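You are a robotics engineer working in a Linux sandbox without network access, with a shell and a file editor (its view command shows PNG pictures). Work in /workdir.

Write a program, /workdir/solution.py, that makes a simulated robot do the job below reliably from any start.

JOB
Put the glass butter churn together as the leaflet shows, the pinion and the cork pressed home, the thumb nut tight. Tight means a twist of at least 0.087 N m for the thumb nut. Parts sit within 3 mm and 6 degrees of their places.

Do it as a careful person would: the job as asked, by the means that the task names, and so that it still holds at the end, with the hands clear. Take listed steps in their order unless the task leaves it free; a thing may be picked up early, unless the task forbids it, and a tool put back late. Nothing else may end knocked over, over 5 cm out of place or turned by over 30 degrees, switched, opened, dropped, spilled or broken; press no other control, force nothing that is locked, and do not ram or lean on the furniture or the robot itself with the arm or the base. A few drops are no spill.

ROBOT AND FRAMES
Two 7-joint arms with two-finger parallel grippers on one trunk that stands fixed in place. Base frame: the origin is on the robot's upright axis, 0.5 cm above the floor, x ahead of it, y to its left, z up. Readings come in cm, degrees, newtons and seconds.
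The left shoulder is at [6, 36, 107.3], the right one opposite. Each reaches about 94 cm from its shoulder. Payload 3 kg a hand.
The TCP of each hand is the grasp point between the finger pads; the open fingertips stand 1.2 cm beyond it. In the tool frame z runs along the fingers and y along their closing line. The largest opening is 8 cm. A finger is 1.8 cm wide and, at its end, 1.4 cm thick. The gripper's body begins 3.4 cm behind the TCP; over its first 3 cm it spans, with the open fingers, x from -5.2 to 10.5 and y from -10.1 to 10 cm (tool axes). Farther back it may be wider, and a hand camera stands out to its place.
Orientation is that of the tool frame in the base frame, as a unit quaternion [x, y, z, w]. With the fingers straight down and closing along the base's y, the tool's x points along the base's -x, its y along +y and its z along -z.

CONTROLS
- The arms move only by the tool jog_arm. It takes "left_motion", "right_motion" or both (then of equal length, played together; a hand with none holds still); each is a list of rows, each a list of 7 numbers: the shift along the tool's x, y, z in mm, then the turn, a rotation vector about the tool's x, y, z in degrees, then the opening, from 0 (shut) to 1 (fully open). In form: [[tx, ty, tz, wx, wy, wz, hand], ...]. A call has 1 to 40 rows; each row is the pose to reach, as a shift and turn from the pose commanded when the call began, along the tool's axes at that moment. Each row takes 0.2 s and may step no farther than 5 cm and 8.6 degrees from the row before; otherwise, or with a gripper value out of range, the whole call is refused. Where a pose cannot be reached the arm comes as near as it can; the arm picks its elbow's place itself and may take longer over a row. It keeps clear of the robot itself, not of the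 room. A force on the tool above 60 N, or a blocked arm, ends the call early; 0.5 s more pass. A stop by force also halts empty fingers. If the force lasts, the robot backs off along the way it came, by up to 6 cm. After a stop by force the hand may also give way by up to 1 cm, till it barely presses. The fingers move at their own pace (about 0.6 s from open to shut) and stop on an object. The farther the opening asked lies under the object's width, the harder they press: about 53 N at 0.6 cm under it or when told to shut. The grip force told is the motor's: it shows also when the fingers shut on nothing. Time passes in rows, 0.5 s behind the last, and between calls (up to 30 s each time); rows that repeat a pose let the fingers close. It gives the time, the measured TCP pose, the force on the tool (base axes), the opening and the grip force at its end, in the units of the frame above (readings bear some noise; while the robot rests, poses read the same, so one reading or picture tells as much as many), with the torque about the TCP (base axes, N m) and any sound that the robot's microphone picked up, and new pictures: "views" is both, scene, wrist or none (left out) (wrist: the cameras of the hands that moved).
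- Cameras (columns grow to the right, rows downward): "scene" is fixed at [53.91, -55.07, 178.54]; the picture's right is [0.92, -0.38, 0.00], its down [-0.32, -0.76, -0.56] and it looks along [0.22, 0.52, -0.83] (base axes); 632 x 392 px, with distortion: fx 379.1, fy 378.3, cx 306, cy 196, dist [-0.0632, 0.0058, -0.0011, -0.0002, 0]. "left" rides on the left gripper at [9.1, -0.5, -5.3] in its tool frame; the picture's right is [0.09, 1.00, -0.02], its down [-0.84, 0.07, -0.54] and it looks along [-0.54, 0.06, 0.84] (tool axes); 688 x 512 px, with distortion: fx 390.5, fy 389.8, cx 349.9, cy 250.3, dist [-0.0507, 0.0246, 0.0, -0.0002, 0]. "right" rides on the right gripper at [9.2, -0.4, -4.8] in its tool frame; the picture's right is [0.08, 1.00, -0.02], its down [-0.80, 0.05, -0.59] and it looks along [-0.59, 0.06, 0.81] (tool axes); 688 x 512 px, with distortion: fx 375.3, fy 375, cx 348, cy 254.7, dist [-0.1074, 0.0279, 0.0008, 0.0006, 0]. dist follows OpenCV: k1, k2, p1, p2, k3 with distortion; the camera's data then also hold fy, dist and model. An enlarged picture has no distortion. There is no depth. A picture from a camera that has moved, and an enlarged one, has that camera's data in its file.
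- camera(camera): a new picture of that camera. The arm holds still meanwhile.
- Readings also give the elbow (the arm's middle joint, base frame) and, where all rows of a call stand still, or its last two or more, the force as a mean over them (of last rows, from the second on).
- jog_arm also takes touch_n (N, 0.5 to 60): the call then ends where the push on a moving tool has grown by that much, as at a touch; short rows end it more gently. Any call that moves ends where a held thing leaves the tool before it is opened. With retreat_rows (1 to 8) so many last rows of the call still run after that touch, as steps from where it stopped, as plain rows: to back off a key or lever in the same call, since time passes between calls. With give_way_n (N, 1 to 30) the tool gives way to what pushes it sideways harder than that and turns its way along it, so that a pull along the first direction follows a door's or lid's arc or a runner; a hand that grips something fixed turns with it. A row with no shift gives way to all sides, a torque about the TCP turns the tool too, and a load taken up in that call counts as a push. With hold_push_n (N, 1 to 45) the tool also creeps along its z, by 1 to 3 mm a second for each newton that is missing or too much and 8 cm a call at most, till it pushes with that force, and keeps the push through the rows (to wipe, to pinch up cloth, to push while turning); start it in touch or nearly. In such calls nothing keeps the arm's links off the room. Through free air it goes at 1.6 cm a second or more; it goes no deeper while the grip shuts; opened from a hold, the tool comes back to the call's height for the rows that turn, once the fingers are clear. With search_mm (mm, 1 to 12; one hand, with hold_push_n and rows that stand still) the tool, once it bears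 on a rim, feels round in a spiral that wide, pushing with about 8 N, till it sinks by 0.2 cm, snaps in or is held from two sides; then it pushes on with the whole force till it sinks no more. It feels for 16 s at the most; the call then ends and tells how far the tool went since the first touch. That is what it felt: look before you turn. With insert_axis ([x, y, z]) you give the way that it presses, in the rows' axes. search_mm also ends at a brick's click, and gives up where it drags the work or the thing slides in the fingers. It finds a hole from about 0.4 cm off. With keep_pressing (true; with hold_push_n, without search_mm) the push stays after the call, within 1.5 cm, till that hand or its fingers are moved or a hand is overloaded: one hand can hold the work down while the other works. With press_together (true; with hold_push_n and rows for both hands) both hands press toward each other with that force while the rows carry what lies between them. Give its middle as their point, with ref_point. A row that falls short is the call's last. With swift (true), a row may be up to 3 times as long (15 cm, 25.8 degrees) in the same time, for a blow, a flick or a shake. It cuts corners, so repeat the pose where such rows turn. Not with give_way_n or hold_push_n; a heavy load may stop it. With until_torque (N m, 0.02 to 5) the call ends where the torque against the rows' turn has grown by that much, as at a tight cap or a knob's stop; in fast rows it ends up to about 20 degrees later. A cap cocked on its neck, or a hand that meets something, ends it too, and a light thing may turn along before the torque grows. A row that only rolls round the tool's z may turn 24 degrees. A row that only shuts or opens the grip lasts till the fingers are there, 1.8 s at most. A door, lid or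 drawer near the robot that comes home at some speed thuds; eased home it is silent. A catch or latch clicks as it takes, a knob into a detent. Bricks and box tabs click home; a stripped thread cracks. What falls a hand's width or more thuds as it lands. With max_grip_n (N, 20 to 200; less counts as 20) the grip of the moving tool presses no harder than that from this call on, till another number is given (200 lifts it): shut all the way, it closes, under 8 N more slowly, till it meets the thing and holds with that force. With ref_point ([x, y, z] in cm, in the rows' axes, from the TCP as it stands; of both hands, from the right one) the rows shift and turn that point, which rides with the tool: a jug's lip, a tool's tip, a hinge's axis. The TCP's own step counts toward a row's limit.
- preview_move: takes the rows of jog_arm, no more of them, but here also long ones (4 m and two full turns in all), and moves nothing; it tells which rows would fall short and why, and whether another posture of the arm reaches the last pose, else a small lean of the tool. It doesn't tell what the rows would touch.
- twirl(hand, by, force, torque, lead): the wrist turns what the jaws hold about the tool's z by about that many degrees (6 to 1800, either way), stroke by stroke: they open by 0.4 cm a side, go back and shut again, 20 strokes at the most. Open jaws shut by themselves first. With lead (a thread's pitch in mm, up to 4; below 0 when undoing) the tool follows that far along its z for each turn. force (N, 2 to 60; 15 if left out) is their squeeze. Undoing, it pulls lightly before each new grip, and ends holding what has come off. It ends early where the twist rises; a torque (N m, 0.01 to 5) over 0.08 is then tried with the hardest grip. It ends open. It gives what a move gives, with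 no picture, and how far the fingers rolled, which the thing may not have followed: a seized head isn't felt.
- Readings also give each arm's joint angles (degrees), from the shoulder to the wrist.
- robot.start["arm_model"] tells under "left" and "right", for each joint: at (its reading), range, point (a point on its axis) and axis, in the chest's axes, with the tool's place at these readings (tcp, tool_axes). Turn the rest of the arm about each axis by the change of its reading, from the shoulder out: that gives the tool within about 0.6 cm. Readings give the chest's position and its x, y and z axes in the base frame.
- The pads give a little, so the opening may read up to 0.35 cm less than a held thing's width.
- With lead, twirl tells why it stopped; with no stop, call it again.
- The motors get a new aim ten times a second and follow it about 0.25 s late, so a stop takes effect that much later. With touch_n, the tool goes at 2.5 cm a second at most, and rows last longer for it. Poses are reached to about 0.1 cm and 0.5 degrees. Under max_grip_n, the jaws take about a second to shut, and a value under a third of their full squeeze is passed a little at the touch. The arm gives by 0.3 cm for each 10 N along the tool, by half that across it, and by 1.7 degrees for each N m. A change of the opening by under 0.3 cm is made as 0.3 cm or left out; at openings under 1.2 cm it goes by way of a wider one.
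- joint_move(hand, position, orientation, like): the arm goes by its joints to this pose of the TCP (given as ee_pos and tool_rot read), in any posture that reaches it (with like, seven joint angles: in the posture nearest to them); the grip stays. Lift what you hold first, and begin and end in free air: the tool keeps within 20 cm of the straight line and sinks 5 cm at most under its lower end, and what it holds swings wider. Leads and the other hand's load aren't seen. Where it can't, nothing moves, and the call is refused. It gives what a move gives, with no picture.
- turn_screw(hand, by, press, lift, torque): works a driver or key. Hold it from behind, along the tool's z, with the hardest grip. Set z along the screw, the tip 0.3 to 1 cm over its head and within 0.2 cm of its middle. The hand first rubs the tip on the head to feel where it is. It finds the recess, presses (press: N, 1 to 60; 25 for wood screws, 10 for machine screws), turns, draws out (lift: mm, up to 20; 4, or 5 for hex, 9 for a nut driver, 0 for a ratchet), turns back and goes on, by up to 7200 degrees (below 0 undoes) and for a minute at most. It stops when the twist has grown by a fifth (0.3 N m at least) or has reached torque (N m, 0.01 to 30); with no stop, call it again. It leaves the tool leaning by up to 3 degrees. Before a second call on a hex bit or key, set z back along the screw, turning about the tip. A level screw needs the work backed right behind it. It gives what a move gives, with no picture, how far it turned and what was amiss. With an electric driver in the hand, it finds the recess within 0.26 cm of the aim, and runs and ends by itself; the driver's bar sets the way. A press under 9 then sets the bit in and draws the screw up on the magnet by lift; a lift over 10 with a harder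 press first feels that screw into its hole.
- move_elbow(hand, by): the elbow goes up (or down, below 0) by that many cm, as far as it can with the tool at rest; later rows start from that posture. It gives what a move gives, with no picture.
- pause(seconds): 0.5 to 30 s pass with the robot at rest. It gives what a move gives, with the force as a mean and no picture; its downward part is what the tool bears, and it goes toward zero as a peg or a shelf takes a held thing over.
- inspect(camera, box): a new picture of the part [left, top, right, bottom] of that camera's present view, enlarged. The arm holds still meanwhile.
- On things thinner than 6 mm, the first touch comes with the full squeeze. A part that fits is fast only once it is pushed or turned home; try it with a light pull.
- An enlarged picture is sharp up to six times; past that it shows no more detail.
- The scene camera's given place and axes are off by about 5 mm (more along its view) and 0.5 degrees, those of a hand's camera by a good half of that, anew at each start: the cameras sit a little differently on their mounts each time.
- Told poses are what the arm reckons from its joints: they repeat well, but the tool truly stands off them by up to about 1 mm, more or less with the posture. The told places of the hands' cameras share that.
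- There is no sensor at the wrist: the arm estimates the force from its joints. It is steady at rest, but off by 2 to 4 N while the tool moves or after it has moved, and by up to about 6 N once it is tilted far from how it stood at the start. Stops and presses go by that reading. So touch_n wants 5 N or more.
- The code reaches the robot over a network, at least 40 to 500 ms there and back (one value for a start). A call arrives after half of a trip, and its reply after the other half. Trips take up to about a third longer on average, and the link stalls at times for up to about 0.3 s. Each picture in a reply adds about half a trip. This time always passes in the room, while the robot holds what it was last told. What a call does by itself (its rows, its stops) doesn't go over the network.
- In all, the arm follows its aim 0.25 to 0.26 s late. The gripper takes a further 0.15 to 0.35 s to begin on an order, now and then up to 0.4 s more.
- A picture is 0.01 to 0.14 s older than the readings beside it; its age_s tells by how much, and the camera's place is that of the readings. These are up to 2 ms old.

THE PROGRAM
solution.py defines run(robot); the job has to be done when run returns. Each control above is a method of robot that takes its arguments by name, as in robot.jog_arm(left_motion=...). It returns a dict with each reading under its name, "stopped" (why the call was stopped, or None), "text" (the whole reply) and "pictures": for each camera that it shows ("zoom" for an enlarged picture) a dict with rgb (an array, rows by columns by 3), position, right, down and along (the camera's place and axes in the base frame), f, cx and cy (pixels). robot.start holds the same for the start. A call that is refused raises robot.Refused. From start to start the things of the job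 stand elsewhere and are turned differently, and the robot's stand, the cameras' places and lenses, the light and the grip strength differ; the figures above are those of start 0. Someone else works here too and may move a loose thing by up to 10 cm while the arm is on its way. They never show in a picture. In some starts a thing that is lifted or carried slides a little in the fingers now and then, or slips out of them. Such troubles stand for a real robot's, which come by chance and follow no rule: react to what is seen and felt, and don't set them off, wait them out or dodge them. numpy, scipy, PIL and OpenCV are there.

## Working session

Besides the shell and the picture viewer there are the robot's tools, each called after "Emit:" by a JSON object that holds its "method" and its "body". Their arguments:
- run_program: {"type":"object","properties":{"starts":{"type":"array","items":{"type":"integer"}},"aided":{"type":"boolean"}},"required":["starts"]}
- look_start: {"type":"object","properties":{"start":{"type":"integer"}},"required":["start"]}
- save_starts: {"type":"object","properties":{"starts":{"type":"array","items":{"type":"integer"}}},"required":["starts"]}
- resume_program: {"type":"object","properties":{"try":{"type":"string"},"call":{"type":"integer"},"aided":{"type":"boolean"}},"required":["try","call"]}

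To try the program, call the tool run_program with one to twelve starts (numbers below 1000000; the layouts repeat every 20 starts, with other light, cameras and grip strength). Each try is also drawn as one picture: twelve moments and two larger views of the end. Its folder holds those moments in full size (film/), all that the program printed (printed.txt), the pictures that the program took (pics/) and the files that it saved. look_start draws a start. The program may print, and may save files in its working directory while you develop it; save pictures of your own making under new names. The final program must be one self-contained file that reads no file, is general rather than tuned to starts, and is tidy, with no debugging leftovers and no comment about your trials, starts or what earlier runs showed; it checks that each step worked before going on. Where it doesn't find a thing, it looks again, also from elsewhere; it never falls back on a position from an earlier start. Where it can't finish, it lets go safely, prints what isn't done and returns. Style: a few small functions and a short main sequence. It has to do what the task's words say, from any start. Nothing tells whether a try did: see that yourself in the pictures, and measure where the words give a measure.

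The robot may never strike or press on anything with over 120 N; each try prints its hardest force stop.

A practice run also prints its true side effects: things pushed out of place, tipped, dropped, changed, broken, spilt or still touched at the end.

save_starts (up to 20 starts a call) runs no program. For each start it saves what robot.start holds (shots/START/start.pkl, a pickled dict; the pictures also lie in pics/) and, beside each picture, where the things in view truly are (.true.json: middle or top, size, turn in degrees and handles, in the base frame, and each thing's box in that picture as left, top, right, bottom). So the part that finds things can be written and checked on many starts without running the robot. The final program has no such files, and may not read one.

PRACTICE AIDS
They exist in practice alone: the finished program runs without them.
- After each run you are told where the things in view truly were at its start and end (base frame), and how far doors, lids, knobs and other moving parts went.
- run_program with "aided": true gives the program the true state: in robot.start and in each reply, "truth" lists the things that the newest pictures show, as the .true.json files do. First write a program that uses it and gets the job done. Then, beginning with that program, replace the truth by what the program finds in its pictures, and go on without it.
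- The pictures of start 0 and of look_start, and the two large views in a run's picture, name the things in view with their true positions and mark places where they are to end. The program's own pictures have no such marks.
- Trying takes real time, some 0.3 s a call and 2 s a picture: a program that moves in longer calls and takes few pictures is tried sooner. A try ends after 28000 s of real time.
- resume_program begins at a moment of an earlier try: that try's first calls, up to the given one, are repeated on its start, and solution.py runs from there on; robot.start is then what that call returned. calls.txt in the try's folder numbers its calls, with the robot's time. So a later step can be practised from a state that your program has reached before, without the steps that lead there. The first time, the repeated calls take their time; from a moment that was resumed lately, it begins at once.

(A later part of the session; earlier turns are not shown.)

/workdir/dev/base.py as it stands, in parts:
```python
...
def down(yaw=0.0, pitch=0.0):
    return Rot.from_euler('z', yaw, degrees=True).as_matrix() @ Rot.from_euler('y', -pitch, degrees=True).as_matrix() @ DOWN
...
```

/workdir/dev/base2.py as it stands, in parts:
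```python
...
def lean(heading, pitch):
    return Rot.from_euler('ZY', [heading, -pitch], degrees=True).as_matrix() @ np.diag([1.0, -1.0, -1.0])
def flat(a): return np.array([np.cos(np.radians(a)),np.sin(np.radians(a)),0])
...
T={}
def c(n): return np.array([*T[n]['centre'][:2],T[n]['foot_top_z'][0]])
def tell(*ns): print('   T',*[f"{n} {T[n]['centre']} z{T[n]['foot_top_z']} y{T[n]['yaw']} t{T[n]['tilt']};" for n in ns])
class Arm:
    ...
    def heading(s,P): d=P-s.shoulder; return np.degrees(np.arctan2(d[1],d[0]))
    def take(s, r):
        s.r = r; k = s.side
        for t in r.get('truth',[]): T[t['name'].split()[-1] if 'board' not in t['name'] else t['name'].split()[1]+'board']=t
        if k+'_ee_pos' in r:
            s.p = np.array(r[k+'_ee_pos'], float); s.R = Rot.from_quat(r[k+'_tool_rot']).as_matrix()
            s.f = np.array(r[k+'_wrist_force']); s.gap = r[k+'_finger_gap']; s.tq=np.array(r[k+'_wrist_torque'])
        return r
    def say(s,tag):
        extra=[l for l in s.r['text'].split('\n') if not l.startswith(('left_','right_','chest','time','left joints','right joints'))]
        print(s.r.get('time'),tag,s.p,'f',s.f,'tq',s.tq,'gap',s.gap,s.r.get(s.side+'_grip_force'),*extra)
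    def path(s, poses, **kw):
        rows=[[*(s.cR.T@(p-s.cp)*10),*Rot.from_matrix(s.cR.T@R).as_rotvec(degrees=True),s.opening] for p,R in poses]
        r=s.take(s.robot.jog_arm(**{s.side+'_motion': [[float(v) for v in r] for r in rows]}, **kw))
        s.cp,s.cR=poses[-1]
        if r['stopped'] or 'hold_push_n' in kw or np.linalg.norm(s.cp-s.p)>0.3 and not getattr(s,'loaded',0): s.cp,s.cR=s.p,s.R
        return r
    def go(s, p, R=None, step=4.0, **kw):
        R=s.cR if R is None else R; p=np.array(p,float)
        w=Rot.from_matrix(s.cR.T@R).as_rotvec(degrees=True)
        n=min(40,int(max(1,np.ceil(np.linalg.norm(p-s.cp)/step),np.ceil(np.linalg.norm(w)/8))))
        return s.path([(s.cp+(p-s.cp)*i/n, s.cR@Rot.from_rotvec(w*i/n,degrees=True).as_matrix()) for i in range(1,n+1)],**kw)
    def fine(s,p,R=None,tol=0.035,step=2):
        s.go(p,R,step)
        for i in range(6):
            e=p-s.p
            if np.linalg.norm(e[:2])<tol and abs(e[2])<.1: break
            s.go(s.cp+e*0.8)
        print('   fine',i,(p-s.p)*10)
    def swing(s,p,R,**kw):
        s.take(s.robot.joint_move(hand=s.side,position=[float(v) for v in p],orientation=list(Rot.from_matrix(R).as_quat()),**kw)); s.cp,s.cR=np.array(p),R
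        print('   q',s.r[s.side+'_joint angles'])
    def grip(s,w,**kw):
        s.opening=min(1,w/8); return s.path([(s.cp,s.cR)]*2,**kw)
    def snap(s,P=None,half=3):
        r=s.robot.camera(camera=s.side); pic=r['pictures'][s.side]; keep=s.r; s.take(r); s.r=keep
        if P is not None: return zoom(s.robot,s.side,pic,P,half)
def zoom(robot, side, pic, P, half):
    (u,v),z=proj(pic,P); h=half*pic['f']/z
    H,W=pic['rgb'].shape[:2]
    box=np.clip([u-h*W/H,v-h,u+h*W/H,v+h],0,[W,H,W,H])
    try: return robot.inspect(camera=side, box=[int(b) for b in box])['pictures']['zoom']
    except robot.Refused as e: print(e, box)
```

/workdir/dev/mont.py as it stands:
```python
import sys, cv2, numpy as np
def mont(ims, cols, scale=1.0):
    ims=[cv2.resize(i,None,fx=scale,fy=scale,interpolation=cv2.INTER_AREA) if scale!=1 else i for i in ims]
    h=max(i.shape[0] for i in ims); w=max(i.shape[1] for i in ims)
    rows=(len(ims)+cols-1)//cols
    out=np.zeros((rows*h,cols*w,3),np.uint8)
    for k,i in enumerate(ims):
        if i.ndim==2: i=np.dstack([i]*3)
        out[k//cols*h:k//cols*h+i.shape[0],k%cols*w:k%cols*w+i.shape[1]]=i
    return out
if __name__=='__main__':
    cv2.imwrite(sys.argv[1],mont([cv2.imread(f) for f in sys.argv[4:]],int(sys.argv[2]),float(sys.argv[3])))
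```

View /tmp/a.png

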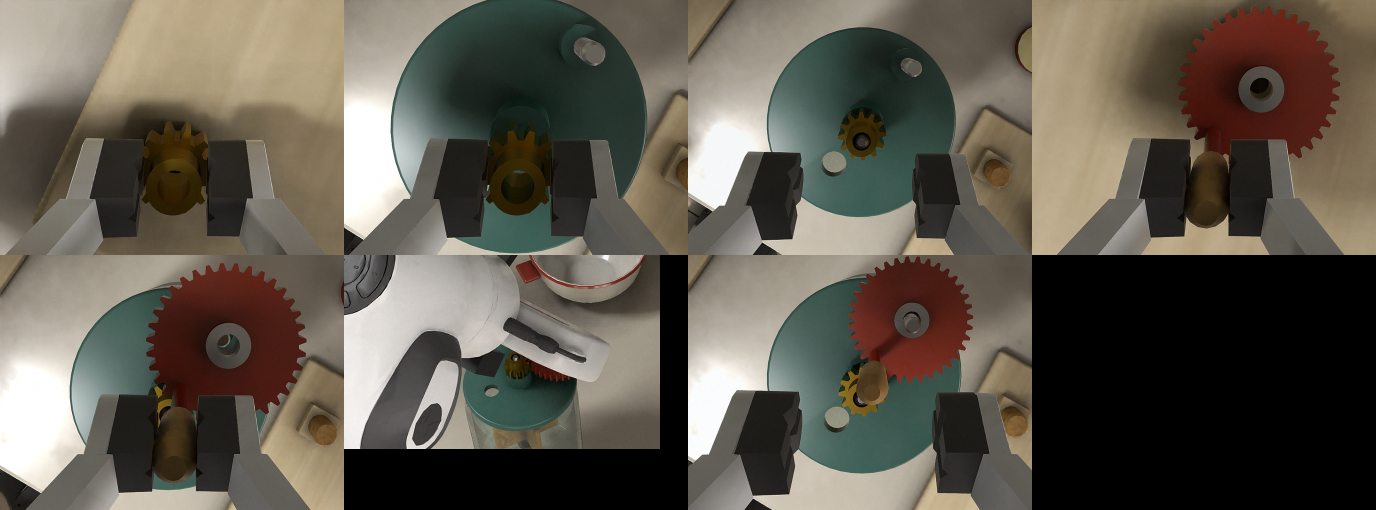

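```bash
cd /workdir; cat > dev/head.py <<'EOF'
def run(robot):
    L,R=Arm(robot,'left'),Arm(robot,'right')
    r=robot.camera(camera='scene'); S=r['pictures']['scene']; keep=R.r; R.take(r); R.r=keep; R.snap()
    sx=T['jar']['size'][0]/11.6; sz=T['jar']['size'][2]/13.16
    def carry(n,g,w,target,clear,force=40,first=False):
        Rm=lean(R.heading(g),35)
        if first: R.swing([*g[:2],J[2]+24],Rm,like=[0,10,0,110,0,40,-170])
        else: R.go([*g[:2],R.cp[2]],Rm)
        R.grip(w); R.fine(g,Rm); R.say(n+' at'); R.grip(0,max_grip_n=force); R.say(n+' held'); R.snap(R.p,3); tell(n)
        R.go([*g[:2],J[2]+26],step=2); R.snap(); tell(n)
        off=R.R.T@(c(n)-R.p)
        Rm=lean(R.heading(target),35); p=target-Rm@off
        R.go([*p[:2],R.cp[2]],Rm,step=3); R.fine(p+UP*clear,Rm); R.snap(R.p,3); R.say('over'); tell(n)
        R.go(p-UP*1,step=.2,touch_n=7); R.say('down'); print('   short',R.p-p); R.snap(); tell(n,'jar')
        return p
    def leave(n,w):
        R.grip(w); R.go([*R.cp[:2],J[2]+26]); R.snap(J+UP*16,6); tell(n,'lid','jar')
    J=c('jar')
    stud=lambda:c('lid')+flat(T['lid']['yaw'])*4.25*sx
EOF
cat dev/base2.py dev/head.py > solution.py; cat >> solution.py <<'EOF'
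    W=c('wheel'); a0=T['wheel']['yaw']; a1=R.heading(W)
    R.grip(2.5); R.fine(W+UP*5.8*sz+flat(a0)*2.5*sx); R.grip(0,max_grip_n=20)
    R.path([(W+UP*5.8*sz+flat(a)*2.5*sx,R.cR) for a in np.linspace(a0,a1,16)[1:]]); R.say('crank'); leave('wheel',2.5)
    W=c('wheel')
    p=carry('washer',c('washer')+UP*.6-flat(R.heading(c('washer')))*.3,3.2,W+UP*1.4*sz,1.8)
    leave('washer',3)
    p=carry('nut',c('nut')+UP*1.7-flat(R.heading(c('nut')))*.2,3.6,W+UP*1.7*sz,1.5)
    zoom(robot,'scene',S,J+UP*15,9)
    leave('nut',3.6)
EOF
```

```text
(no output)
```

Emit:
{"method": "resume_program", "body": {"try": "007_start7", "call": 103, "aided": true}}

```text
start 7: the program ran to its end; ended at 194 s after 61 calls; force stops 0; side effects: none; picture: runs/008_start7/film.png
truly, at the start (base frame, cm): butter churn jar middle [72.3, 1.1, 93.3], turned 23.0 degrees; churn paddle middle [71.8, 36.4, 96.0], turned -74.0 degrees; churn lid middle [66.6, 23.2, 90.7], turned 20.0 degrees; crank wheel middle [69.5, -22.4, 92.0], turned 150.0 degrees; steel washer middle [72.5, -30.9, 88.9], turned 0.0 degrees; cork bung middle [72.4, -13.0, 89.1], turned 36.0 degrees; brass pinion middle [61.8, -13.0, 88.7], turned 116.0 degrees; thumb nut middle [62.5, -32.5, 88.6], turned -176.0 degrees; churn lid board middle [69.4, 29.5, 88.5], turned -94.0 degrees; churn gear board middle [67.7, -22.4, 87.8], turned -90.0 degrees; breakfast bowl middle [89.5, 19.3, 90.2], turned -3.0 degrees
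truly, at the end (base frame, cm): butter churn jar middle [77.0, 1.2, 93.3], turned 23.0 degrees; churn paddle middle [77.0, 1.1, 96.0], turned -92.0 degrees; churn lid middle [77.1, 1.0, 101.9], turned 2.0 degrees; crank wheel middle [81.0, 1.2, 105.4], turned 168.0 degrees; steel washer middle [77.0, -2.2, 100.7], turned -108.0 degrees; cork bung middle [72.4, -13.0, 89.1], turned 36.0 degrees; brass pinion middle [77.0, 1.1, 103.1], turned 143.0 degrees; thumb nut middle [81.1, 1.2, 105.5], turned -153.0 degrees; churn lid board middle [69.5, 29.4, 88.5], turned -94.0 degrees; apple ring middle [85.0, -12.0, 87.1], turned -3.0 degrees; breakfast bowl middle [89.5, 19.3, 90.2], turned -3.0 degrees; apple ring middle [85.1, -19.2, 87.1], turned -3.0 degrees; fruit dryer top tray middle [103.9, -20.6, 103.3], slid to 0.0 (shut 0.0, open 16.9); kitchen scale tare button middle [102.8, 11.5, 88.6], slid to -0.0 (shut 0.0, open 0.2); fruit dryer heat dial middle [95.2, -20.2, 89.8], turned to 0.0 degrees (shut 0.0, open 210.0); fruit dryer middle tray middle [103.9, -20.6, 98.5], slid to 0.0 (shut 0.0, open 16.9)
truly, parts that move: fruit dryer heat dial turns from 0 (shut) to 210 (open) degrees: 0 at the start, 0 to 0 on the way, 0 at the end; larder cupboard drawer slides from 0 (shut) to 573 (open) mm: 0 at the start, 0 to 0 on the way, 0 at the end; kitchen scale tare button slides from 0 (shut) to 2 (open) mm: -0 at the start, -0 to -0 on the way, -0 at the end; fruit dryer top tray slides from 0 (shut) to 169 (open) mm: 0 at the start, 0 to 0 on the way, 0 at the end; fruit dryer bottom tray slides from 0 (shut) to 169 (open) mm: 0 at the start, 0 to 0 on the way, 0 at the end; fruit dryer middle tray slides from 0 (shut) to 169 (open) mm: 0 at the start, 0 to 0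 on the way, 0 at the end
   fine 0 [-0.08 -0.22  0.04]
132.6 crank [ 78.84   1.85 107.82] f [-2.3  1.2  1. ] tq [-0.19 -0.3   0.  ] gap 1.1 19.5
   T wheel [81.0, 1.1, 105.4] z[102.1, 108.6] y162.0 t0; lid [77.1, 1.1, 101.9] z[99.0, 104.8] y1.0 t0; jar [76.9, 1.2, 93.3] z[86.8, 99.9] y23.0 t0;
   fine 5 [-0.29  0.17  0.5 ]
147.7 washer at [ 72.23 -30.94  89.35] f [-0.8  0.4  1.1] tq [-0.13 -0.18  0.14] gap 3.2 0.1
149.2 washer held [ 72.23 -30.96  89.36] f [-0.9  0.5  1.2] tq [-0.13 -0.18  0.13] gap 1.82 39.1
   T washer [72.5, -30.9, 88.9] z[88.8, 89.1] y0.0 t0;
   T washer [72.4, -30.9, 112.3] z[112.2, 112.5] y0.0 t0;
   fine 5 [-0.23  0.14  0.43]
162.9 over [ 80.9    0.96 105.76] f [-0.6  0.7 -0.8] tq [-0.14 -0.27  0.01] gap 1.82 39.4
   T washer [81.1, 1.1, 105.3] z[105.2, 105.5] y22.0 t0;
165.0 down [ 80.85   0.98 105.73] f [-1.5  0.7  0.5] tq [-0.04 -0.31  0.06] gap 1.82 38.8 stopped in row 4 (right hand): the force on the tool changed by as much as was asked; the commanded pose now lies on the row's line, as far along as the tool got
   short [-0.03  0.01  1.73]
   T washer [81.1, 1.1, 105.3] z[105.1, 105.5] y22.0 t0; jar [77.0, 1.2, 93.3] z[86.8, 99.9] y23.0 t0;
   T washer [79.7, 0.1, 103.2] z[103.1, 103.4] y149.0 t180; lid [77.1, 1.1, 101.9] z[99.0, 104.8] y0.0 t0; jar [77.0, 1.2, 93.3] z[86.8, 99.9] y23.0 t0;
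   fine 1 [0.2  0.08 0.2 ]
176.6 nut at [ 62.28 -32.52  89.48] f [-0.4  0.9  0.1] tq [-0.14 -0.21  0.11] gap 3.62 0.1
178.0 nut held [ 62.28 -32.52  89.49] f [-0.5  0.9  0.2] tq [-0.13 -0.22  0.11] gap 2.35 38.8
   T nut [62.5, -32.5, 88.6] z[87.8, 89.5] y-176.0 t0;
   T nut [62.5, -32.4, 111.9] z[111.1, 112.8] y-176.0 t0;
   fine 1 [ 0.1  -0.14  0.43]
187.4 over [ 80.82   0.98 106.91] f [-1.5  0.8 -0.4] tq [-0.1  -0.29  0.09] gap 2.35 39.2
   T nut [81.0, 1.1, 106.1] z[105.2, 106.9] y-154.0 t0;
190.1 down [ 80.81   1.   106.37] f [-0.8  0.8  1. ] tq [-0.21 -0.24  0.08] gap 2.35 38.6 stopped in row 7 (right hand): the force on the tool changed by as much as was asked; the commanded pose now lies on the row's line, as far along as the tool got
   short [-0.02  0.03  0.92]
   T nut [81.1, 1.2, 105.5] z[104.7, 106.4] y-153.0 t0; jar [77.0, 1.2, 93.3] z[86.8, 99.9] y23.0 t0;
   T nut [81.1, 1.2, 105.5] z[104.7, 106.4] y-153.0 t0; lid [77.1, 1.0, 101.9] z[99.0, 104.8] y2.0 t0; jar [77.0, 1.2, 93.3] z[86.8, 99.9] y23.0 t0;
```

```bash
cd /workdir; d=$(ls -d runs/* | tail -1); head -12 $d/printed.txt | cut -c1-330; tail -8 $d/calls.txt; python3 dev/mont.py /tmp/a.png 4 0.5 $d/pics/*zoom.png
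```

```text
   fine 0 [-0.08 -0.22  0.04]
132.6 crank [ 78.84   1.85 107.82] f [-2.3  1.2  1. ] tq [-0.19 -0.3   0.  ] gap 1.1 19.5
   T wheel [81.0, 1.1, 105.4] z[102.1, 108.6] y162.0 t0; lid [77.1, 1.1, 101.9] z[99.0, 104.8] y1.0 t0; jar [76.9, 1.2, 93.3] z[86.8, 99.9] y23.0 t0;
   fine 5 [-0.29  0.17  0.5 ]
147.7 washer at [ 72.23 -30.94  89.35] f [-0.8  0.4  1.1] tq [-0.13 -0.18  0.14] gap 3.2 0.1
149.2 washer held [ 72.23 -30.96  89.36] f [-0.9  0.5  1.2] tq [-0.13 -0.18  0.13] gap 1.82 39.1
   T washer [72.5, -30.9, 88.9] z[88.8, 89.1] y0.0 t0;
   T washer [72.4, -30.9, 112.3] z[112.2, 112.5] y0.0 t0;
   fine 5 [-0.23  0.14  0.43]
162.9 over [ 80.9    0.96 105.76] f [-0.6  0.7 -0.8] tq [-0.14 -0.27  0.01] gap 1.82 39.4
   T washer [81.1, 1.1, 105.3] z[105.2, 105.5] y22.0 t0;
165.0 down [ 80.85   0.98 105.73] f [-1.5  0.7  0.5] tq [-0.04 -0.31  0.06] gap 1.82 38.8 stopped in row 4 (right hand): the force on the tool changed by as much as was asked; the commanded pose now lies on the row's line, as far along as the tool got
157 187.9 s inspect
158 190.1 s jog_arm
159 190.3 s camera
160 190.6 s inspect
161 191.9 s jog_arm
162 193.0 s jog_arm
163 193.2 s camera
164 193.5 s inspect
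```

View /tmp/a.png

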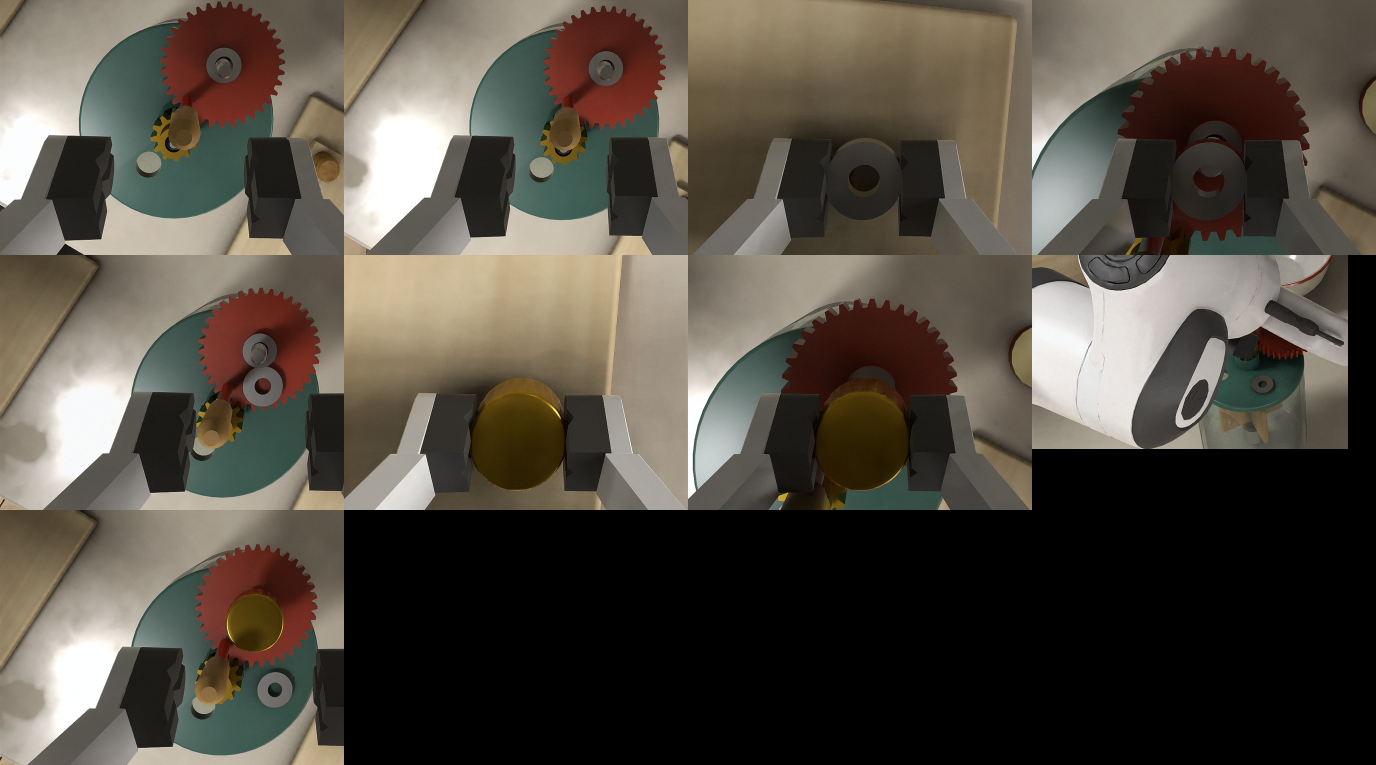

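```bash
cd /workdir; cat dev/base2.py dev/head.py > solution.py; cat >> solution.py <<'EOF'
    W=c('wheel'); a0=T['wheel']['yaw']; a1=R.heading(W)
    R.grip(0); pts=[W+UP*6.2*sz+flat(a+42)*2.5*sx for a in np.linspace(a0+15,a1,19)]
    R.go(pts[0]+UP*4); R.go(pts[0],step=2)
    for k in range(3):
        R.path([(p,R.cR) for p in pts[1+6*k:7+6*k]]); R.say('crank'); R.snap(); tell('wheel','lid','jar','pinion')
    leave('wheel',0)
    W=c('wheel')
    if abs(T['wheel']['yaw']-a1)>50: return
    p=carry('washer',c('washer')+UP*.6-flat(R.heading(c('washer')))*.3,3.2,W+UP*1.4*sz,1.8)
    leave('washer',3)
    p=carry('nut',c('nut')+UP*1.7-flat(R.heading(c('nut')))*.2,3.6,W+UP*1.7*sz,1.5)
    zoom(robot,'scene',S,J+UP*15,9)
    leave('nut',3.6)
EOF
```

```text
(no output)
```

Emit:
{"method": "resume_program", "body": {"try": "007_start7", "call": 103, "aided": true}}

```text
start 7: the program ran to its end; ended at 137 s after 15 calls; force stops 0; side effects: none; picture: runs/009_start7/film.png
truly, at the start (base frame, cm): butter churn jar middle [72.3, 1.1, 93.3], turned 23.0 degrees; churn paddle middle [71.8, 36.4, 96.0], turned -74.0 degrees; churn lid middle [66.6, 23.2, 90.7], turned 20.0 degrees; crank wheel middle [69.5, -22.4, 92.0], turned 150.0 degrees; steel washer middle [72.5, -30.9, 88.9], turned 0.0 degrees; cork bung middle [72.4, -13.0, 89.1], turned 36.0 degrees; brass pinion middle [61.8, -13.0, 88.7], turned 116.0 degrees; thumb nut middle [62.5, -32.5, 88.6], turned -176.0 degrees; churn lid board middle [69.4, 29.5, 88.5], turned -94.0 degrees; churn gear board middle [67.7, -22.4, 87.8], turned -90.0 degrees; breakfast bowl middle [89.5, 19.3, 90.2], turned -3.0 degrees
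truly, at the end (base frame, cm): butter churn jar middle [72.6, 1.2, 93.3], turned 24.0 degrees; churn paddle middle [72.6, 1.2, 96.0], turned -91.0 degrees; churn lid middle [72.6, 1.3, 101.9], turned 13.0 degrees; crank wheel middle [76.5, 2.2, 105.4], turned 114.0 degrees; steel washer middle [72.5, -30.9, 88.9], turned 0.0 degrees; cork bung middle [72.4, -13.0, 89.1], turned 36.0 degrees; brass pinion middle [72.6, 1.2, 103.1], turned 144.0 degrees; thumb nut middle [62.5, -32.5, 88.6], turned -176.0 degrees; churn lid board middle [69.5, 29.4, 88.5], turned -94.0 degrees; breakfast bowl middle [89.5, 19.3, 90.2], turned -3.0 degrees; apple ring middle [85.0, -12.0, 87.1], turned -3.0 degrees; apple ring middle [85.1, -19.2, 87.1], turned -3.0 degrees; kitchen scale tare button middle [102.8, 11.5, 88.6], slid to -0.0 (shut 0.0, open 0.2); fruit dryer top tray middle [103.9, -20.6, 103.3], slid to 0.0 (shut 0.0, open 16.9); fruit dryer heat dial middle [95.2, -20.2, 89.8], turned to 0.0 degrees (shut 0.0, open 210.0); churn gear board middle [67.7, -22.4, 87.8], turned -90.0 degrees
truly, parts that move: fruit dryer heat dial turns from 0 (shut) to 210 (open) degrees: 0 at the start, 0 to 0 on the way, 0 at the end; fruit dryer top tray slides from 0 (shut) to 169 (open) mm: 0 at the start, 0 to 0 on the way, 0 at the end; fruit dryer middle tray slides from 0 (shut) to 169 (open) mm: 0 at the start, 0 to 0 on the way, 0 at the end; kitchen scale tare button slides from 0 (shut) to 2 (open) mm: -0 at the start, -0 to -0 on the way, -0 at the end
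129.6 crank [ 74.44   1.17 108.16] f [-0.9 -0.9 -0.2] tq [-0.01 -0.34  0.09] gap 0.0 30.6
   T wheel [76.3, 1.6, 105.5] z[101.8, 109.1] y142.0 t7; lid [72.5, 1.2, 101.9] z[99.0, 104.8] y1.0 t0; jar [72.6, 1.1, 93.3] z[86.8, 99.9] y24.0 t0; pinion [72.5, 1.2, 103.1] z[102.2, 104.0] y144.0 t0;
131.8 crank [ 75.64   2.8  108.17] f [-1.3  0.4  0.6] tq [-0.28 -0.27  0.01] gap 0.0 30.2
   T wheel [76.5, 2.5, 105.5] z[101.8, 109.1] y117.0 t7; lid [72.6, 1.3, 101.9] z[99.0, 104.8] y12.0 t0; jar [72.6, 1.2, 93.3] z[86.8, 99.9] y24.0 t0; pinion [72.6, 1.2, 103.1] z[102.2, 104.0] y144.0 t0;
133.9 crank [ 77.57   3.03 108.21] f [-1.5  0.6  0.1] tq [-0.19 -0.3   0.02] gap 0.0 30.3
   T wheel [76.5, 2.2, 105.4] z[102.1, 108.6] y114.0 t0; lid [72.6, 1.3, 101.9] z[99.0, 104.8] y13.0 t0; jar [72.6, 1.2, 93.3] z[86.8, 99.9] y24.0 t0; pinion [72.6, 1.2, 103.1] z[102.2, 104.0] y144.0 t0;
   T wheel [76.5, 2.2, 105.4] z[102.1, 108.6] y114.0 t0; lid [72.6, 1.3, 101.9] z[99.0, 104.8] y13.0 t0; jar [72.6, 1.2, 93.3] z[86.8, 99.9] y24.0 t0;
```

```bash
cd /workdir; d=$(ls -d runs/* | tail -1); head -7 $d/printed.txt | cut -c1-330; tail -8 $d/calls.txt
```

```text
129.6 crank [ 74.44   1.17 108.16] f [-0.9 -0.9 -0.2] tq [-0.01 -0.34  0.09] gap 0.0 30.6
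   T wheel [76.3, 1.6, 105.5] z[101.8, 109.1] y142.0 t7; lid [72.5, 1.2, 101.9] z[99.0, 104.8] y1.0 t0; jar [72.6, 1.1, 93.3] z[86.8, 99.9] y24.0 t0; pinion [72.5, 1.2, 103.1] z[102.2, 104.0] y144.0 t0;
131.8 crank [ 75.64   2.8  108.17] f [-1.3  0.4  0.6] tq [-0.28 -0.27  0.01] gap 0.0 30.2
   T wheel [76.5, 2.5, 105.5] z[101.8, 109.1] y117.0 t7; lid [72.6, 1.3, 101.9] z[99.0, 104.8] y12.0 t0; jar [72.6, 1.2, 93.3] z[86.8, 99.9] y24.0 t0; pinion [72.6, 1.2, 103.1] z[102.2, 104.0] y144.0 t0;
133.9 crank [ 77.57   3.03 108.21] f [-1.5  0.6  0.1] tq [-0.19 -0.3   0.02] gap 0.0 30.3
   T wheel [76.5, 2.2, 105.4] z[102.1, 108.6] y114.0 t0; lid [72.6, 1.3, 101.9] z[99.0, 104.8] y13.0 t0; jar [72.6, 1.2, 93.3] z[86.8, 99.9] y24.0 t0; pinion [72.6, 1.2, 103.1] z[102.2, 104.0] y144.0 t0;
   T wheel [76.5, 2.2, 105.4] z[102.1, 108.6] y114.0 t0; lid [72.6, 1.3, 101.9] z[99.0, 104.8] y13.0 t0; jar [72.6, 1.2, 93.3] z[86.8, 99.9] y24.0 t0;
111 131.8 s jog_arm
112 131.9 s camera
113 133.9 s jog_arm
114 134.1 s camera
115 135.3 s jog_arm
116 136.3 s jog_arm
117 136.5 s camera
118 136.8 s inspect
```

```bash
cd /workdir
cat dev/base2.py dev/head.py > solution.py; cat >> solution.py <<'EOF'
    L.snap()
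    g=c('paddle')+UP*(16.4*sz-1.0); Rm=lean(L.heading(g),35)
    L.swing(g+UP*6-flat(L.heading(g))*5,Rm,like=[0,10,0,110,0,40,-170]); L.grip(3)
    L.fine(g,Rm); L.grip(0,max_grip_n=30)
    L.go(g+UP*(13.5*sz),step=2)
    Rm=lean(L.heading(J),35); top=J+UP*(g[2]-J[2]+13.5*sz)
    L.go(top,Rm,step=3); L.fine(top-UP*10.5*sz,Rm)
    L.go(L.cp-UP*5,step=.3,touch_n=6); L.grip(3); L.go(L.cp+UP*6)
    g=c('lid')+UP*(1.6*sz+1.55); Rm=lean(L.heading(J),35); g=g-flat(L.heading(J))*.3
    L.go([*g[:2],L.cp[2]],Rm); L.grip(3.6); L.fine(g,Rm); L.grip(0,max_grip_n=30); L.say('lid held'); L.snap(); tell('lid')
    L.go(g+UP*17.5*sz,step=2); L.snap(); tell('lid'); off=L.p-c('lid')
    L.fine(np.array([*(J+off)[:2],L.cp[2]]),Rm)
    L.go(L.cp-UP*7,step=.3,touch_n=8); L.say('down'); L.snap(); tell('lid','jar')
    L.grip(3.6); L.go(L.cp+UP*6); L.snap(); tell('lid')
    L.go([56,30,L.cp[2]+3],lean(0,35))
    p=carry('pinion',c('pinion')+UP*1.7-flat(20)*.3,3.2,c('paddle')+UP*14.3*sz,2.6,first=True)
    R.path([(R.cp,R.cR)]*8,hold_push_n=30,insert_axis=[float(v) for v in R.R.T@-UP]); R.say('press')
    leave('pinion',3.2)
    g=c('wheel')+UP*(5.6*sz)+flat(T['wheel']['yaw'])*2.5*sx; Rm=lean(60,35)
    R.go([*g[:2],R.cp[2]],Rm); R.fine(g,Rm); R.grip(0,max_grip_n=40); R.say('wheel'); print(R.r['right_joint angles']); R.snap(R.p-UP*4,5)
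    R.go([*g[:2],J[2]+26],step=2); R.snap(); off=R.R.T@(c('wheel')-R.p)
    Rm=lean(60+T['lid']['yaw']-T['wheel']['yaw'],35); p=stud()+UP*3.1*sz-Rm@off
    R.go([*p[:2],R.cp[2]],Rm,step=3); R.fine(p+UP*3.2,Rm); R.snap(R.p-UP*4,5)
    R.go(p-UP*1,step=.2,touch_n=7); print('   short',R.p-p); leave('wheel',2.5)
    W=c('wheel')
    p=carry('washer',c('washer')+UP*.6-flat(R.heading(c('washer')))*.3,3.2,stud()+UP*4.5*sz,1.8)
    leave('washer',3)
    p=carry('nut',c('nut')+UP*1.7-flat(R.heading(c('nut')))*.2,3.6,stud()+UP*4.8*sz,1.5)
    leave('nut',3.6)
EOF
```

```text
(no output)
```

Emit:
{"method": "run_program", "body": {"starts": [12], "aided": true}}

```text
start 12: the program ran to its end; ended at 176 s after 130 calls; force stops 0; side effects: none; picture: runs/010_start12/film.png
truly, at the start (base frame, cm): butter churn jar middle [66.1, 1.3, 100.5], turned -69.0 degrees; churn paddle middle [69.2, 36.4, 103.1], turned 125.0 degrees; churn lid middle [64.9, 20.4, 97.9], turned -4.0 degrees; crank wheel middle [70.9, -26.6, 99.2], turned 47.0 degrees; steel washer middle [75.5, -35.3, 96.2], turned 2.0 degrees; cork bung middle [74.9, -16.1, 96.3], turned 2.0 degrees; brass pinion middle [66.9, -15.8, 95.9], turned 74.0 degrees; thumb nut middle [65.8, -37.5, 95.9], turned 106.0 degrees; churn lid board middle [68.3, 27.0, 95.7], turned -97.0 degrees; churn gear board middle [70.2, -26.3, 95.0], turned -88.0 degrees
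truly, at the end (base frame, cm): butter churn jar middle [66.1, 1.3, 100.5], turned -69.0 degrees; churn paddle middle [66.1, 1.3, 103.1], turned 95.0 degrees; churn lid middle [66.0, 1.3, 108.9], turned -4.0 degrees; crank wheel middle [70.3, 0.9, 112.3], turned -5.0 degrees; steel washer middle [70.3, 1.0, 110.6], turned 33.0 degrees; cork bung middle [74.9, -16.1, 96.3], turned 2.0 degrees; brass pinion middle [66.1, 1.3, 110.1], turned 90.0 degrees; thumb nut middle [70.3, 1.0, 112.3], turned 139.0 degrees; churn lid board middle [68.3, 27.0, 95.7], turned -97.0 degrees; apple ring middle [85.8, -15.5, 94.4], turned -2.0 degrees; breakfast bowl middle [90.2, 18.5, 97.9], turned -2.0 degrees; churn gear board middle [70.2, -26.3, 95.0], turned -88.0 degrees; apple ring middle [86.0, -23.2, 94.4], turned 178.0 degrees; fruit dryer heat dial middle [98.0, -24.2, 97.6], turned to 0.0 degrees (shut 0.0, open 210.0); apple ring middle [86.3, -31.0, 94.4], turned -2.0 degrees; lettuce heart middle [90.2, 49.4, 97.0], turned 0.0 degrees
truly, parts that move: linen unit top drawer slides from 0 (shut) to 620 (open) mm: 0 at the start, 0 to 0 on the way, 0 at the end; larder cupboard drawer slides from 0 (shut) to 620 (open) mm: 0 at the start, 0 to 0 on the way, 0 at the end; kitchen scale tare button slides from 0 (shut) to 2 (open) mm: -0 at the start, -0 to -0 on the way, -0 at the end; fruit dryer heat dial turns from 0 (shut) to 210 (open) degrees: 0 at the start, 0 to 0 on the way, 0 at the end; fruit dryer top tray slides from 0 (shut) to 168 (open) mm: 0 at the start, 0 to 0 on the way, 0 at the end; fruit dryer bottom tray slides from 0 (shut) to 168 (open) mm: 0 at the start, 0 to 0 on the way, 0 at the end; fruit dryer middle tray slides from 0 (shut) to 168 (open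) mm: 0 at the start, 0 to 0 on the way, 0 at the end
100.5] z[94.0, 106.9] y-69.0 t0;
   fine 1 [-0.3   0.14 -0.31]
99.4 wheel [ 72.65 -24.78 101.51] f [-0.9 -0.6  1.4] tq [-0.19 -0.04 -0.05] gap 1.16 37.1
[-63.0, 64.7, 83.3, 108.7, -52.6, 43.7, -206.5]
   fine 5 [-0.35  0.29 -0.1 ]
   short [ 0.03 -0.02  0.02]
   T wheel [70.4, 0.9, 112.3] z[109.1, 115.5] y-5.0 t0; lid [66.0, 1.3, 108.9] z[106.0, 111.7] y-4.0 t0; jar [66.1, 1.3, 100.5] z[94.0, 106.9] y-69.0 t0;
   fine 2 [0.   0.27 0.3 ]
129.0 washer at [ 75.2  -35.33  96.57] f [-0.8  1.1  2.4] tq [-0.22  0.07 -0.1 ] gap 3.25 0.1
130.7 washer held [ 75.2  -35.34  96.57] f [-1.1  1.   2.4] tq [-0.2   0.04 -0.07] gap 1.99 35.0
   T washer [75.5, -35.3, 96.2] z[96.0, 96.3] y2.0 t0;
   T washer [75.5, -35.3, 119.6] z[119.4, 119.7] y2.0 t0;
   fine 5 [ 0.13  0.48 -0.19]
145.8 over [ 70.04   0.82 112.81] f [-1.  -0.6  2.3] tq [-0.13  0.05  0.06] gap 1.96 32.6
   T washer [70.2, 0.9, 112.5] z[112.3, 112.6] y41.0 t0;
148.1 down [ 70.     0.91 112.2 ] f [-0.9 -1.   3.8] tq [-0.08  0.05  0.06] gap 1.96 32.2 stopped in row 6 (right hand): the force on the tool changed by as much as was asked; the commanded pose now lies on the row's line, as far along as the tool got
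   short [-0.05  0.04  1.21]
   T washer [70.1, 1.0, 111.8] z[111.7, 112.0] y41.0 t1; jar [66.1, 1.3, 100.5] z[94.0, 106.9] y-69.0 t0;
   T washer [70.3, 1.1, 110.6] z[110.4, 110.7] y33.0 t0; lid [66.0, 1.4, 108.9] z[106.0, 111.7] y-4.0 t0; jar [66.1, 1.3, 100.5] z[94.0, 106.9] y-69.0 t0;
   fine 2 [-0.2   0.15 -0.6 ]
160.3 nut at [ 65.72 -37.51  96.76] f [-2.3  1.9  1.8] tq [-0.31 -0.08 -0.2 ] gap 3.55 0.1
162.0 nut held [ 65.72 -37.53  96.75] f [-2.1  1.8  1.9] tq [-0.29 -0.05 -0.2 ] gap 2.39 34.8
   T nut [65.9, -37.5, 95.9] z[95.0, 96.7] y107.0 t0;
   T nut [65.8, -37.5, 119.1] z[118.3, 120.0] y107.0 t0;
   fine 0 [0.02 0.06 0.15]
170.5 over [ 70.13   0.98 113.89] f [-2.  -0.3  0.6] tq [-0.11 -0.13  0.02] gap 2.39 34.6
   T nut [70.3, 1.0, 113.0] z[112.2, 113.9] y138.0 t0;
172.9 down [ 70.18   0.92 113.14] f [-1.2 -0.1  2.5] tq [-0.04  0.02  0.09] gap 2.39 35.0 stopped in row 7 (right hand): the force on the tool changed by as much as was asked; the commanded pose now lies on the row's line, as far along as the tool got
   short [ 0.05 -0.07  0.74]
   T nut [70.3, 1.0, 112.3] z[111.4, 113.1] y139.0 t0; jar [66.1, 1.3, 100.5] z[94.0, 106.9] y-69.0 t0;
   T nut [70.3, 1.0, 112.3] z[111.4, 113.1] y139.0 t0; lid [66.0, 1.3, 108.9] z[106.0, 111.7] y-4.0 t0; jar [66.1, 1.3, 100.5] z[94.0, 106.9] y-69.0 t0;
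```

```bash
cd /workdir; d=$(ls -d runs/* | tail -1); head -34 $d/printed.txt | grep -v fine| cut -c1-170; tail -1 $d/calls.txt; python3 dev/mont.py /tmp/a.png 4 0.45 $d/pics/*zoom.png
```

```text
   q [12.4, -11.9, -12.5, 131.3, -5.2, 25.4, -176.4]
43.0 lid held [64.59 20.5  98.12] f [-1.   1.4  0.1] tq [-0.27 -0.13  0.07] gap 2.26 31.3
   T lid [64.9, 20.3, 97.9] z[95.0, 100.7] y-4.0 t0;
   T lid [64.8, 20.4, 114.9] z[112.1, 117.8] y-4.0 t0;
53.9 down [ 65.9    1.44 109.14] f [-2.1  0.7  1.4] tq [-0.25 -0.1   0.11] gap 2.24 30.1 stopped in row 24 (left hand): the force on the tool changed by as much as was as
   T lid [66.2, 1.2, 108.9] z[106.0, 111.7] y-5.0 t0; jar [66.1, 1.3, 100.5] z[94.0, 106.9] y-69.0 t0;
   T lid [66.2, 1.2, 108.9] z[106.0, 111.7] y-5.0 t0;
   q [16.2, -2.9, 2.1, 118.9, 0.2, 28.9, -180.0]
68.8 pinion at [ 66.63 -15.88  96.66] f [-1.5  1.4  3. ] tq [-0.34  0.04 -0.07] gap 3.21 0.1
70.7 pinion held [ 66.62 -15.88  96.66] f [-1.4  1.3  3. ] tq [-0.32  0.05 -0.05] gap 1.84 35.5
   T pinion [66.9, -15.8, 95.9] z[95.0, 96.8] y75.0 t0;
   T pinion [66.9, -15.8, 119.2] z[118.3, 120.1] y75.0 t0;
79.5 over [ 65.84   1.1  113.35] f [-1.4 -1.6  0.7] tq [ 0.09  0.03 -0.07] gap 1.84 35.3
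   T pinion [66.1, 1.2, 112.6] z[111.7, 113.5] y88.0 t0;
83.7 down [ 65.81   1.08 110.82] f [-2.5 -0.2  0.2] tq [-0.07 -0.17  0.1 ] gap 1.84 35.5 heard: snap stopped in row 16 (right hand): the force on the tool changed by as m
   short [-0.04  0.    0.14]
   T pinion [66.1, 1.3, 110.1] z[109.2, 111.0] y89.0 t0; jar [66.1, 1.3, 100.5] z[94.0, 106.9] y-69.0 t0;
86.2 press [ 65.79   1.18 110.73] f [-2.7  0.1 29.1] tq [-0.07 -0.2   0.03] gap 1.84 34.4
   T pinion [66.1, 1.3, 110.1] z[109.2, 111.0] y90.0 t0; lid [66.1, 1.3, 108.9] z[106.0, 111.7] y-5.0 t0; jar [66.1, 1.3, 100.5] z[94.0, 106.9] y-69.0 t0;
99.4 wheel [ 72.65 -24.78 101.51] f [-0.9 -0.6  1.4] tq [-0.19 -0.04 -0.05] gap 1.16 37.1
[-63.0, 64.7, 83.3, 108.7, -52.6, 43.7, -206.5]
   short [ 0.03 -0.02  0.02]
   T wheel [70.4, 0.9, 112.3] z[109.1, 115.5] y-5.0 t0; lid [66.0, 1.3, 108.9] z[106.0, 111.7] y-4.0 t0; jar [66.1, 1.3, 100.5] z[94.0, 106.9] y-69.0 t0;
129.0 washer at [ 75.2  -35.33  96.57] f [-0.8  1.1  2.4] tq [-0.22  0.07 -0.1 ] gap 3.25 0.1
130.7 washer held [ 75.2  -35.34  96.57] f [-1.1  1.   2.4] tq [-0.2   0.04 -0.07] gap 1.99 35.0
130 175.9 s inspect
```

View /tmp/a.png

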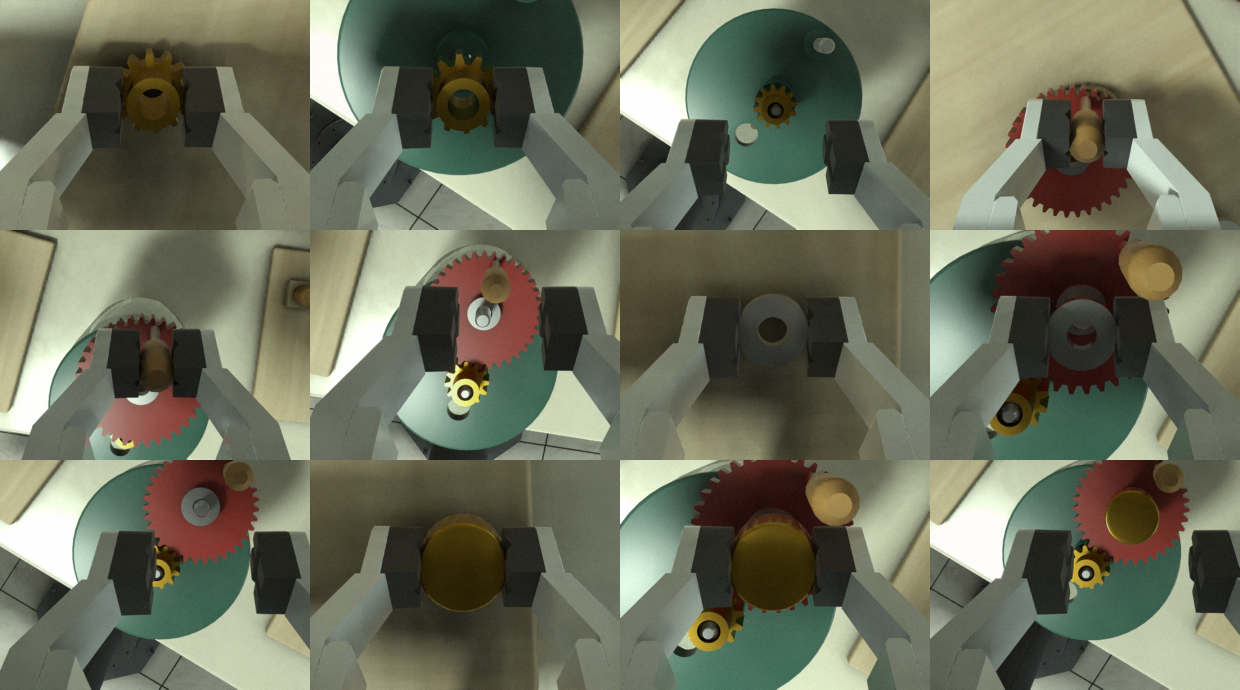

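```bash
cd /workdir; cat dev/base2.py dev/head.py > solution.py; cat >> solution.py <<'EOF'
    a=T['wheel']['yaw']
    pose=lambda N,h:(N+UP*1.6-flat(h)*.35,lean(h,35))
    R.grip(3.4); R.go(pose(c('nut'),a+35)[0]+UP*3,lean(a+35,35))
    for k in range(22):
        N=c('nut'); R.go(*pose(N,a+35)); R.grip(0,max_grip_n=20); t0=R.tq@R.R[:,2]
        r=R.path([pose(N,h) for h in np.linspace(a+35,a-35,11)[1:]],until_torque=0.25); t1=R.tq@R.R[:,2]
        f=R.f; ex=[l[:60] for l in r['text'].split('\n') if not l.startswith(('left_','right_','chest','time','right joints'))]
        R.grip(3.4); t2=R.tq@R.R[:,2]
        R.snap(); print(r['time'],np.array([t0,t1,t2]),f,T['nut']['centre'],T['nut']['yaw'],T['wheel']['yaw'],T['lid']['yaw'],*ex)
        h=np.degrees(np.arctan2(R.R[1,0],R.R[0,0]))
        R.path([pose(c('nut'),h) for h in np.linspace(h,a+35,11)[1:]])
    tell('jar','nut')
EOF
```

```text
(no output)
```

Emit:
{"method": "resume_program", "body": {"try": "010_start12", "call": 130, "aided": true}}

```text
start 12: the program ran to its end; ended at 393 s after 136 calls; force stops 0; side effects: the hand isn't clear of churn pinion; picture: runs/011_start12/film.png
truly, at the start (base frame, cm): butter churn jar middle [66.1, 1.3, 100.5], turned -69.0 degrees; churn paddle middle [69.2, 36.4, 103.1], turned 125.0 degrees; churn lid middle [64.9, 20.4, 97.9], turned -4.0 degrees; crank wheel middle [70.9, -26.6, 99.2], turned 47.0 degrees; steel washer middle [75.5, -35.3, 96.2], turned 2.0 degrees; cork bung middle [74.9, -16.1, 96.3], turned 2.0 degrees; brass pinion middle [66.9, -15.8, 95.9], turned 74.0 degrees; thumb nut middle [65.8, -37.5, 95.9], turned 106.0 degrees; churn lid board middle [68.3, 27.0, 95.7], turned -97.0 degrees; churn gear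 board middle [70.2, -26.3, 95.0], turned -88.0 degrees
truly, at the end (base frame, cm): butter churn jar middle [66.1, 1.4, 100.5], turned -68.0 degrees; churn paddle middle [66.2, 1.4, 103.1], turned 96.0 degrees; churn lid middle [66.1, 1.5, 108.9], turned -30.0 degrees; crank wheel middle [70.0, -0.6, 112.3], turned -25.0 degrees; cork bung middle [74.9, -16.1, 96.3], turned 2.0 degrees; brass pinion middle [66.2, 1.4, 110.1], turned 91.0 degrees; thumb nut middle [69.9, -0.7, 111.8], turned 35.0 degrees; churn lid board middle [68.3, 27.0, 95.7], turned -97.0 degrees; apple ring middle [85.8, -15.5, 94.4], turned -2.0 degrees; churn gear board middle [70.2, -26.3, 95.0], turned -88.0 degrees; breakfast bowl middle [90.2, 18.5, 97.9], turned -2.0 degrees; apple ring middle [86.0, -23.2, 94.4], turned 178.0 degrees; larder cupboard drawer middle [84.9, -14.6, 80.4], slid to 0.0 (shut 0.0, open 62.0); apple ring middle [86.3, -31.0, 94.4], turned -2.0 degrees; fruit dryer heat dial middle [98.0, -24.2, 97.6], turned to 0.0 degrees (shut 0.0, open 210.0); kitchen scale tare button middle [104.8, 10.2, 96.0], slid to -0.0 (shut 0.0, open 0.2)
truly, parts that move: linen unit top drawer slides from 0 (shut) to 620 (open) mm: 0 at the start, 0 to 0 on the way, 0 at the end; larder cupboard drawer slides from 0 (shut) to 620 (open) mm: 0 at the start, 0 to 0 on the way, 0 at the end; kitchen scale tare button slides from 0 (shut) to 2 (open) mm: -0 at the start, -0 to -0 on the way, -0 at the end; fruit dryer heat dial turns from 0 (shut) to 210 (open) degrees: 0 at the start, 0 to 0 on the way, 0 at the end; fruit dryer top tray slides from 0 (shut) to 168 (open) mm: 0 at the start, 0 to 0 on the way, 0 at the end; fruit dryer middle tray slides from 0 (shut) to 168 (open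) mm: 0 at the start, 0 to 0 on the way, 0 at the end
185.2 [-0.09  0.04  0.04] [-1.8  1.3 -0.2] [70.4, 0.9, 112.3] 69.0 -6.0 -6.0
195.5 [ 0.03 -0.06 -0.04] [-1.4  1.1  2.7] [70.4, 0.8, 112.2] -1.0 -7.0 -8.0
204.9 [-0.06 -0.03 -0.06] [-0.8 -0.3  2.3] [70.4, 0.8, 112.2] -71.0 -7.0 -8.0
214.7 [-0.01 -0.12 -0.07] [-2.3 -0.8  2. ] [70.3, 0.7, 112.2] -141.0 -7.0 -9.0
224.3 [ 0.07 -0.21 -0.19] [-2.3 -0.2  1.3] [70.3, 0.7, 112.2] 149.0 -8.0 -10.0
233.8 [-0.1  -0.02  0.01] [-3.6  0.7  2.8] [70.3, 0.6, 112.1] 79.0 -8.0 -10.0
243.4 [-0.08  0.01  0.03] [-2.3  0.7  1.1] [70.3, 0.5, 112.1] 9.0 -9.0 -12.0
253.4 [ 0.03 -0.04 -0.06] [-3.2 -0.1  1.7] [70.3, 0.4, 112.1] -61.0 -10.0 -13.0
262.8 [-0.17 -0.02 -0.04] [-2.1  1.6  1.2] [70.2, 0.3, 112.1] -132.0 -11.0 -14.0
272.2 [0.04 0.06 0.08] [-1.9  0.3  1.2] [70.2, 0.2, 112.1] 158.0 -12.0 -16.0
281.6 [-0.16 -0.17 -0.13] [-3.3 -0.3  1.2] [70.2, 0.2, 112.0] 88.0 -13.0 -17.0
291.2 [-0.04 -0.02 -0.01] [-0.9  1.3  2.2] [70.2, 0.1, 112.0] 18.0 -13.0 -17.0
300.8 [-0.04 -0.15 -0.12] [-0.8 -1.2  2.2] [70.1, 0.0, 112.0] -52.0 -15.0 -19.0
310.6 [-0.06  0.04 -0.01] [-0.5 -0.7  2. ] [70.1, 0.0, 112.0] -122.0 -16.0 -20.0
320.3 [ 0.01 -0.17 -0.09] [ 0.1 -0.6  0. ] [70.0, -0.1, 111.9] 167.0 -17.0 -21.0
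330.1 [-0.11 -0.06 -0.04] [-2.6  0.4  1.4] [70.1, -0.2, 111.9] 97.0 -19.0 -24.0
340.0 [-0.02 -0.16 -0.13] [-2.6  1.5  2. ] [70.1, -0.3, 111.9] 27.0 -20.0 -25.0
349.5 [-0.03 -0.11 -0.02] [-1.   1.1  2.3] [70.0, -0.4, 111.9] -44.0 -21.0 -25.0
359.1 [-0.   -0.11 -0.08] [-1.6  0.3  0.8] [70.0, -0.5, 111.8] -114.0 -23.0 -28.0
368.8 [-0.03 -0.13 -0.1 ] [-0.5  0.7  2.5] [69.9, -0.5, 111.8] 176.0 -23.0 -28.0
378.7 [-0.02  0.    0.05] [-1.2  0.2  2.3] [69.9, -0.6, 111.8] 106.0 -24.0 -29.0
388.4 [-0.09  0.07  0.08] [-1.4 -0.8  2.7] [69.9, -0.7, 111.8] 35.0 -25.0 -30.0
   T jar [66.1, 1.4, 100.5] z[94.0, 106.9] y-68.0 t0; nut [69.9, -0.7, 111.8] z[110.9, 112.6] y35.0 t0;
```

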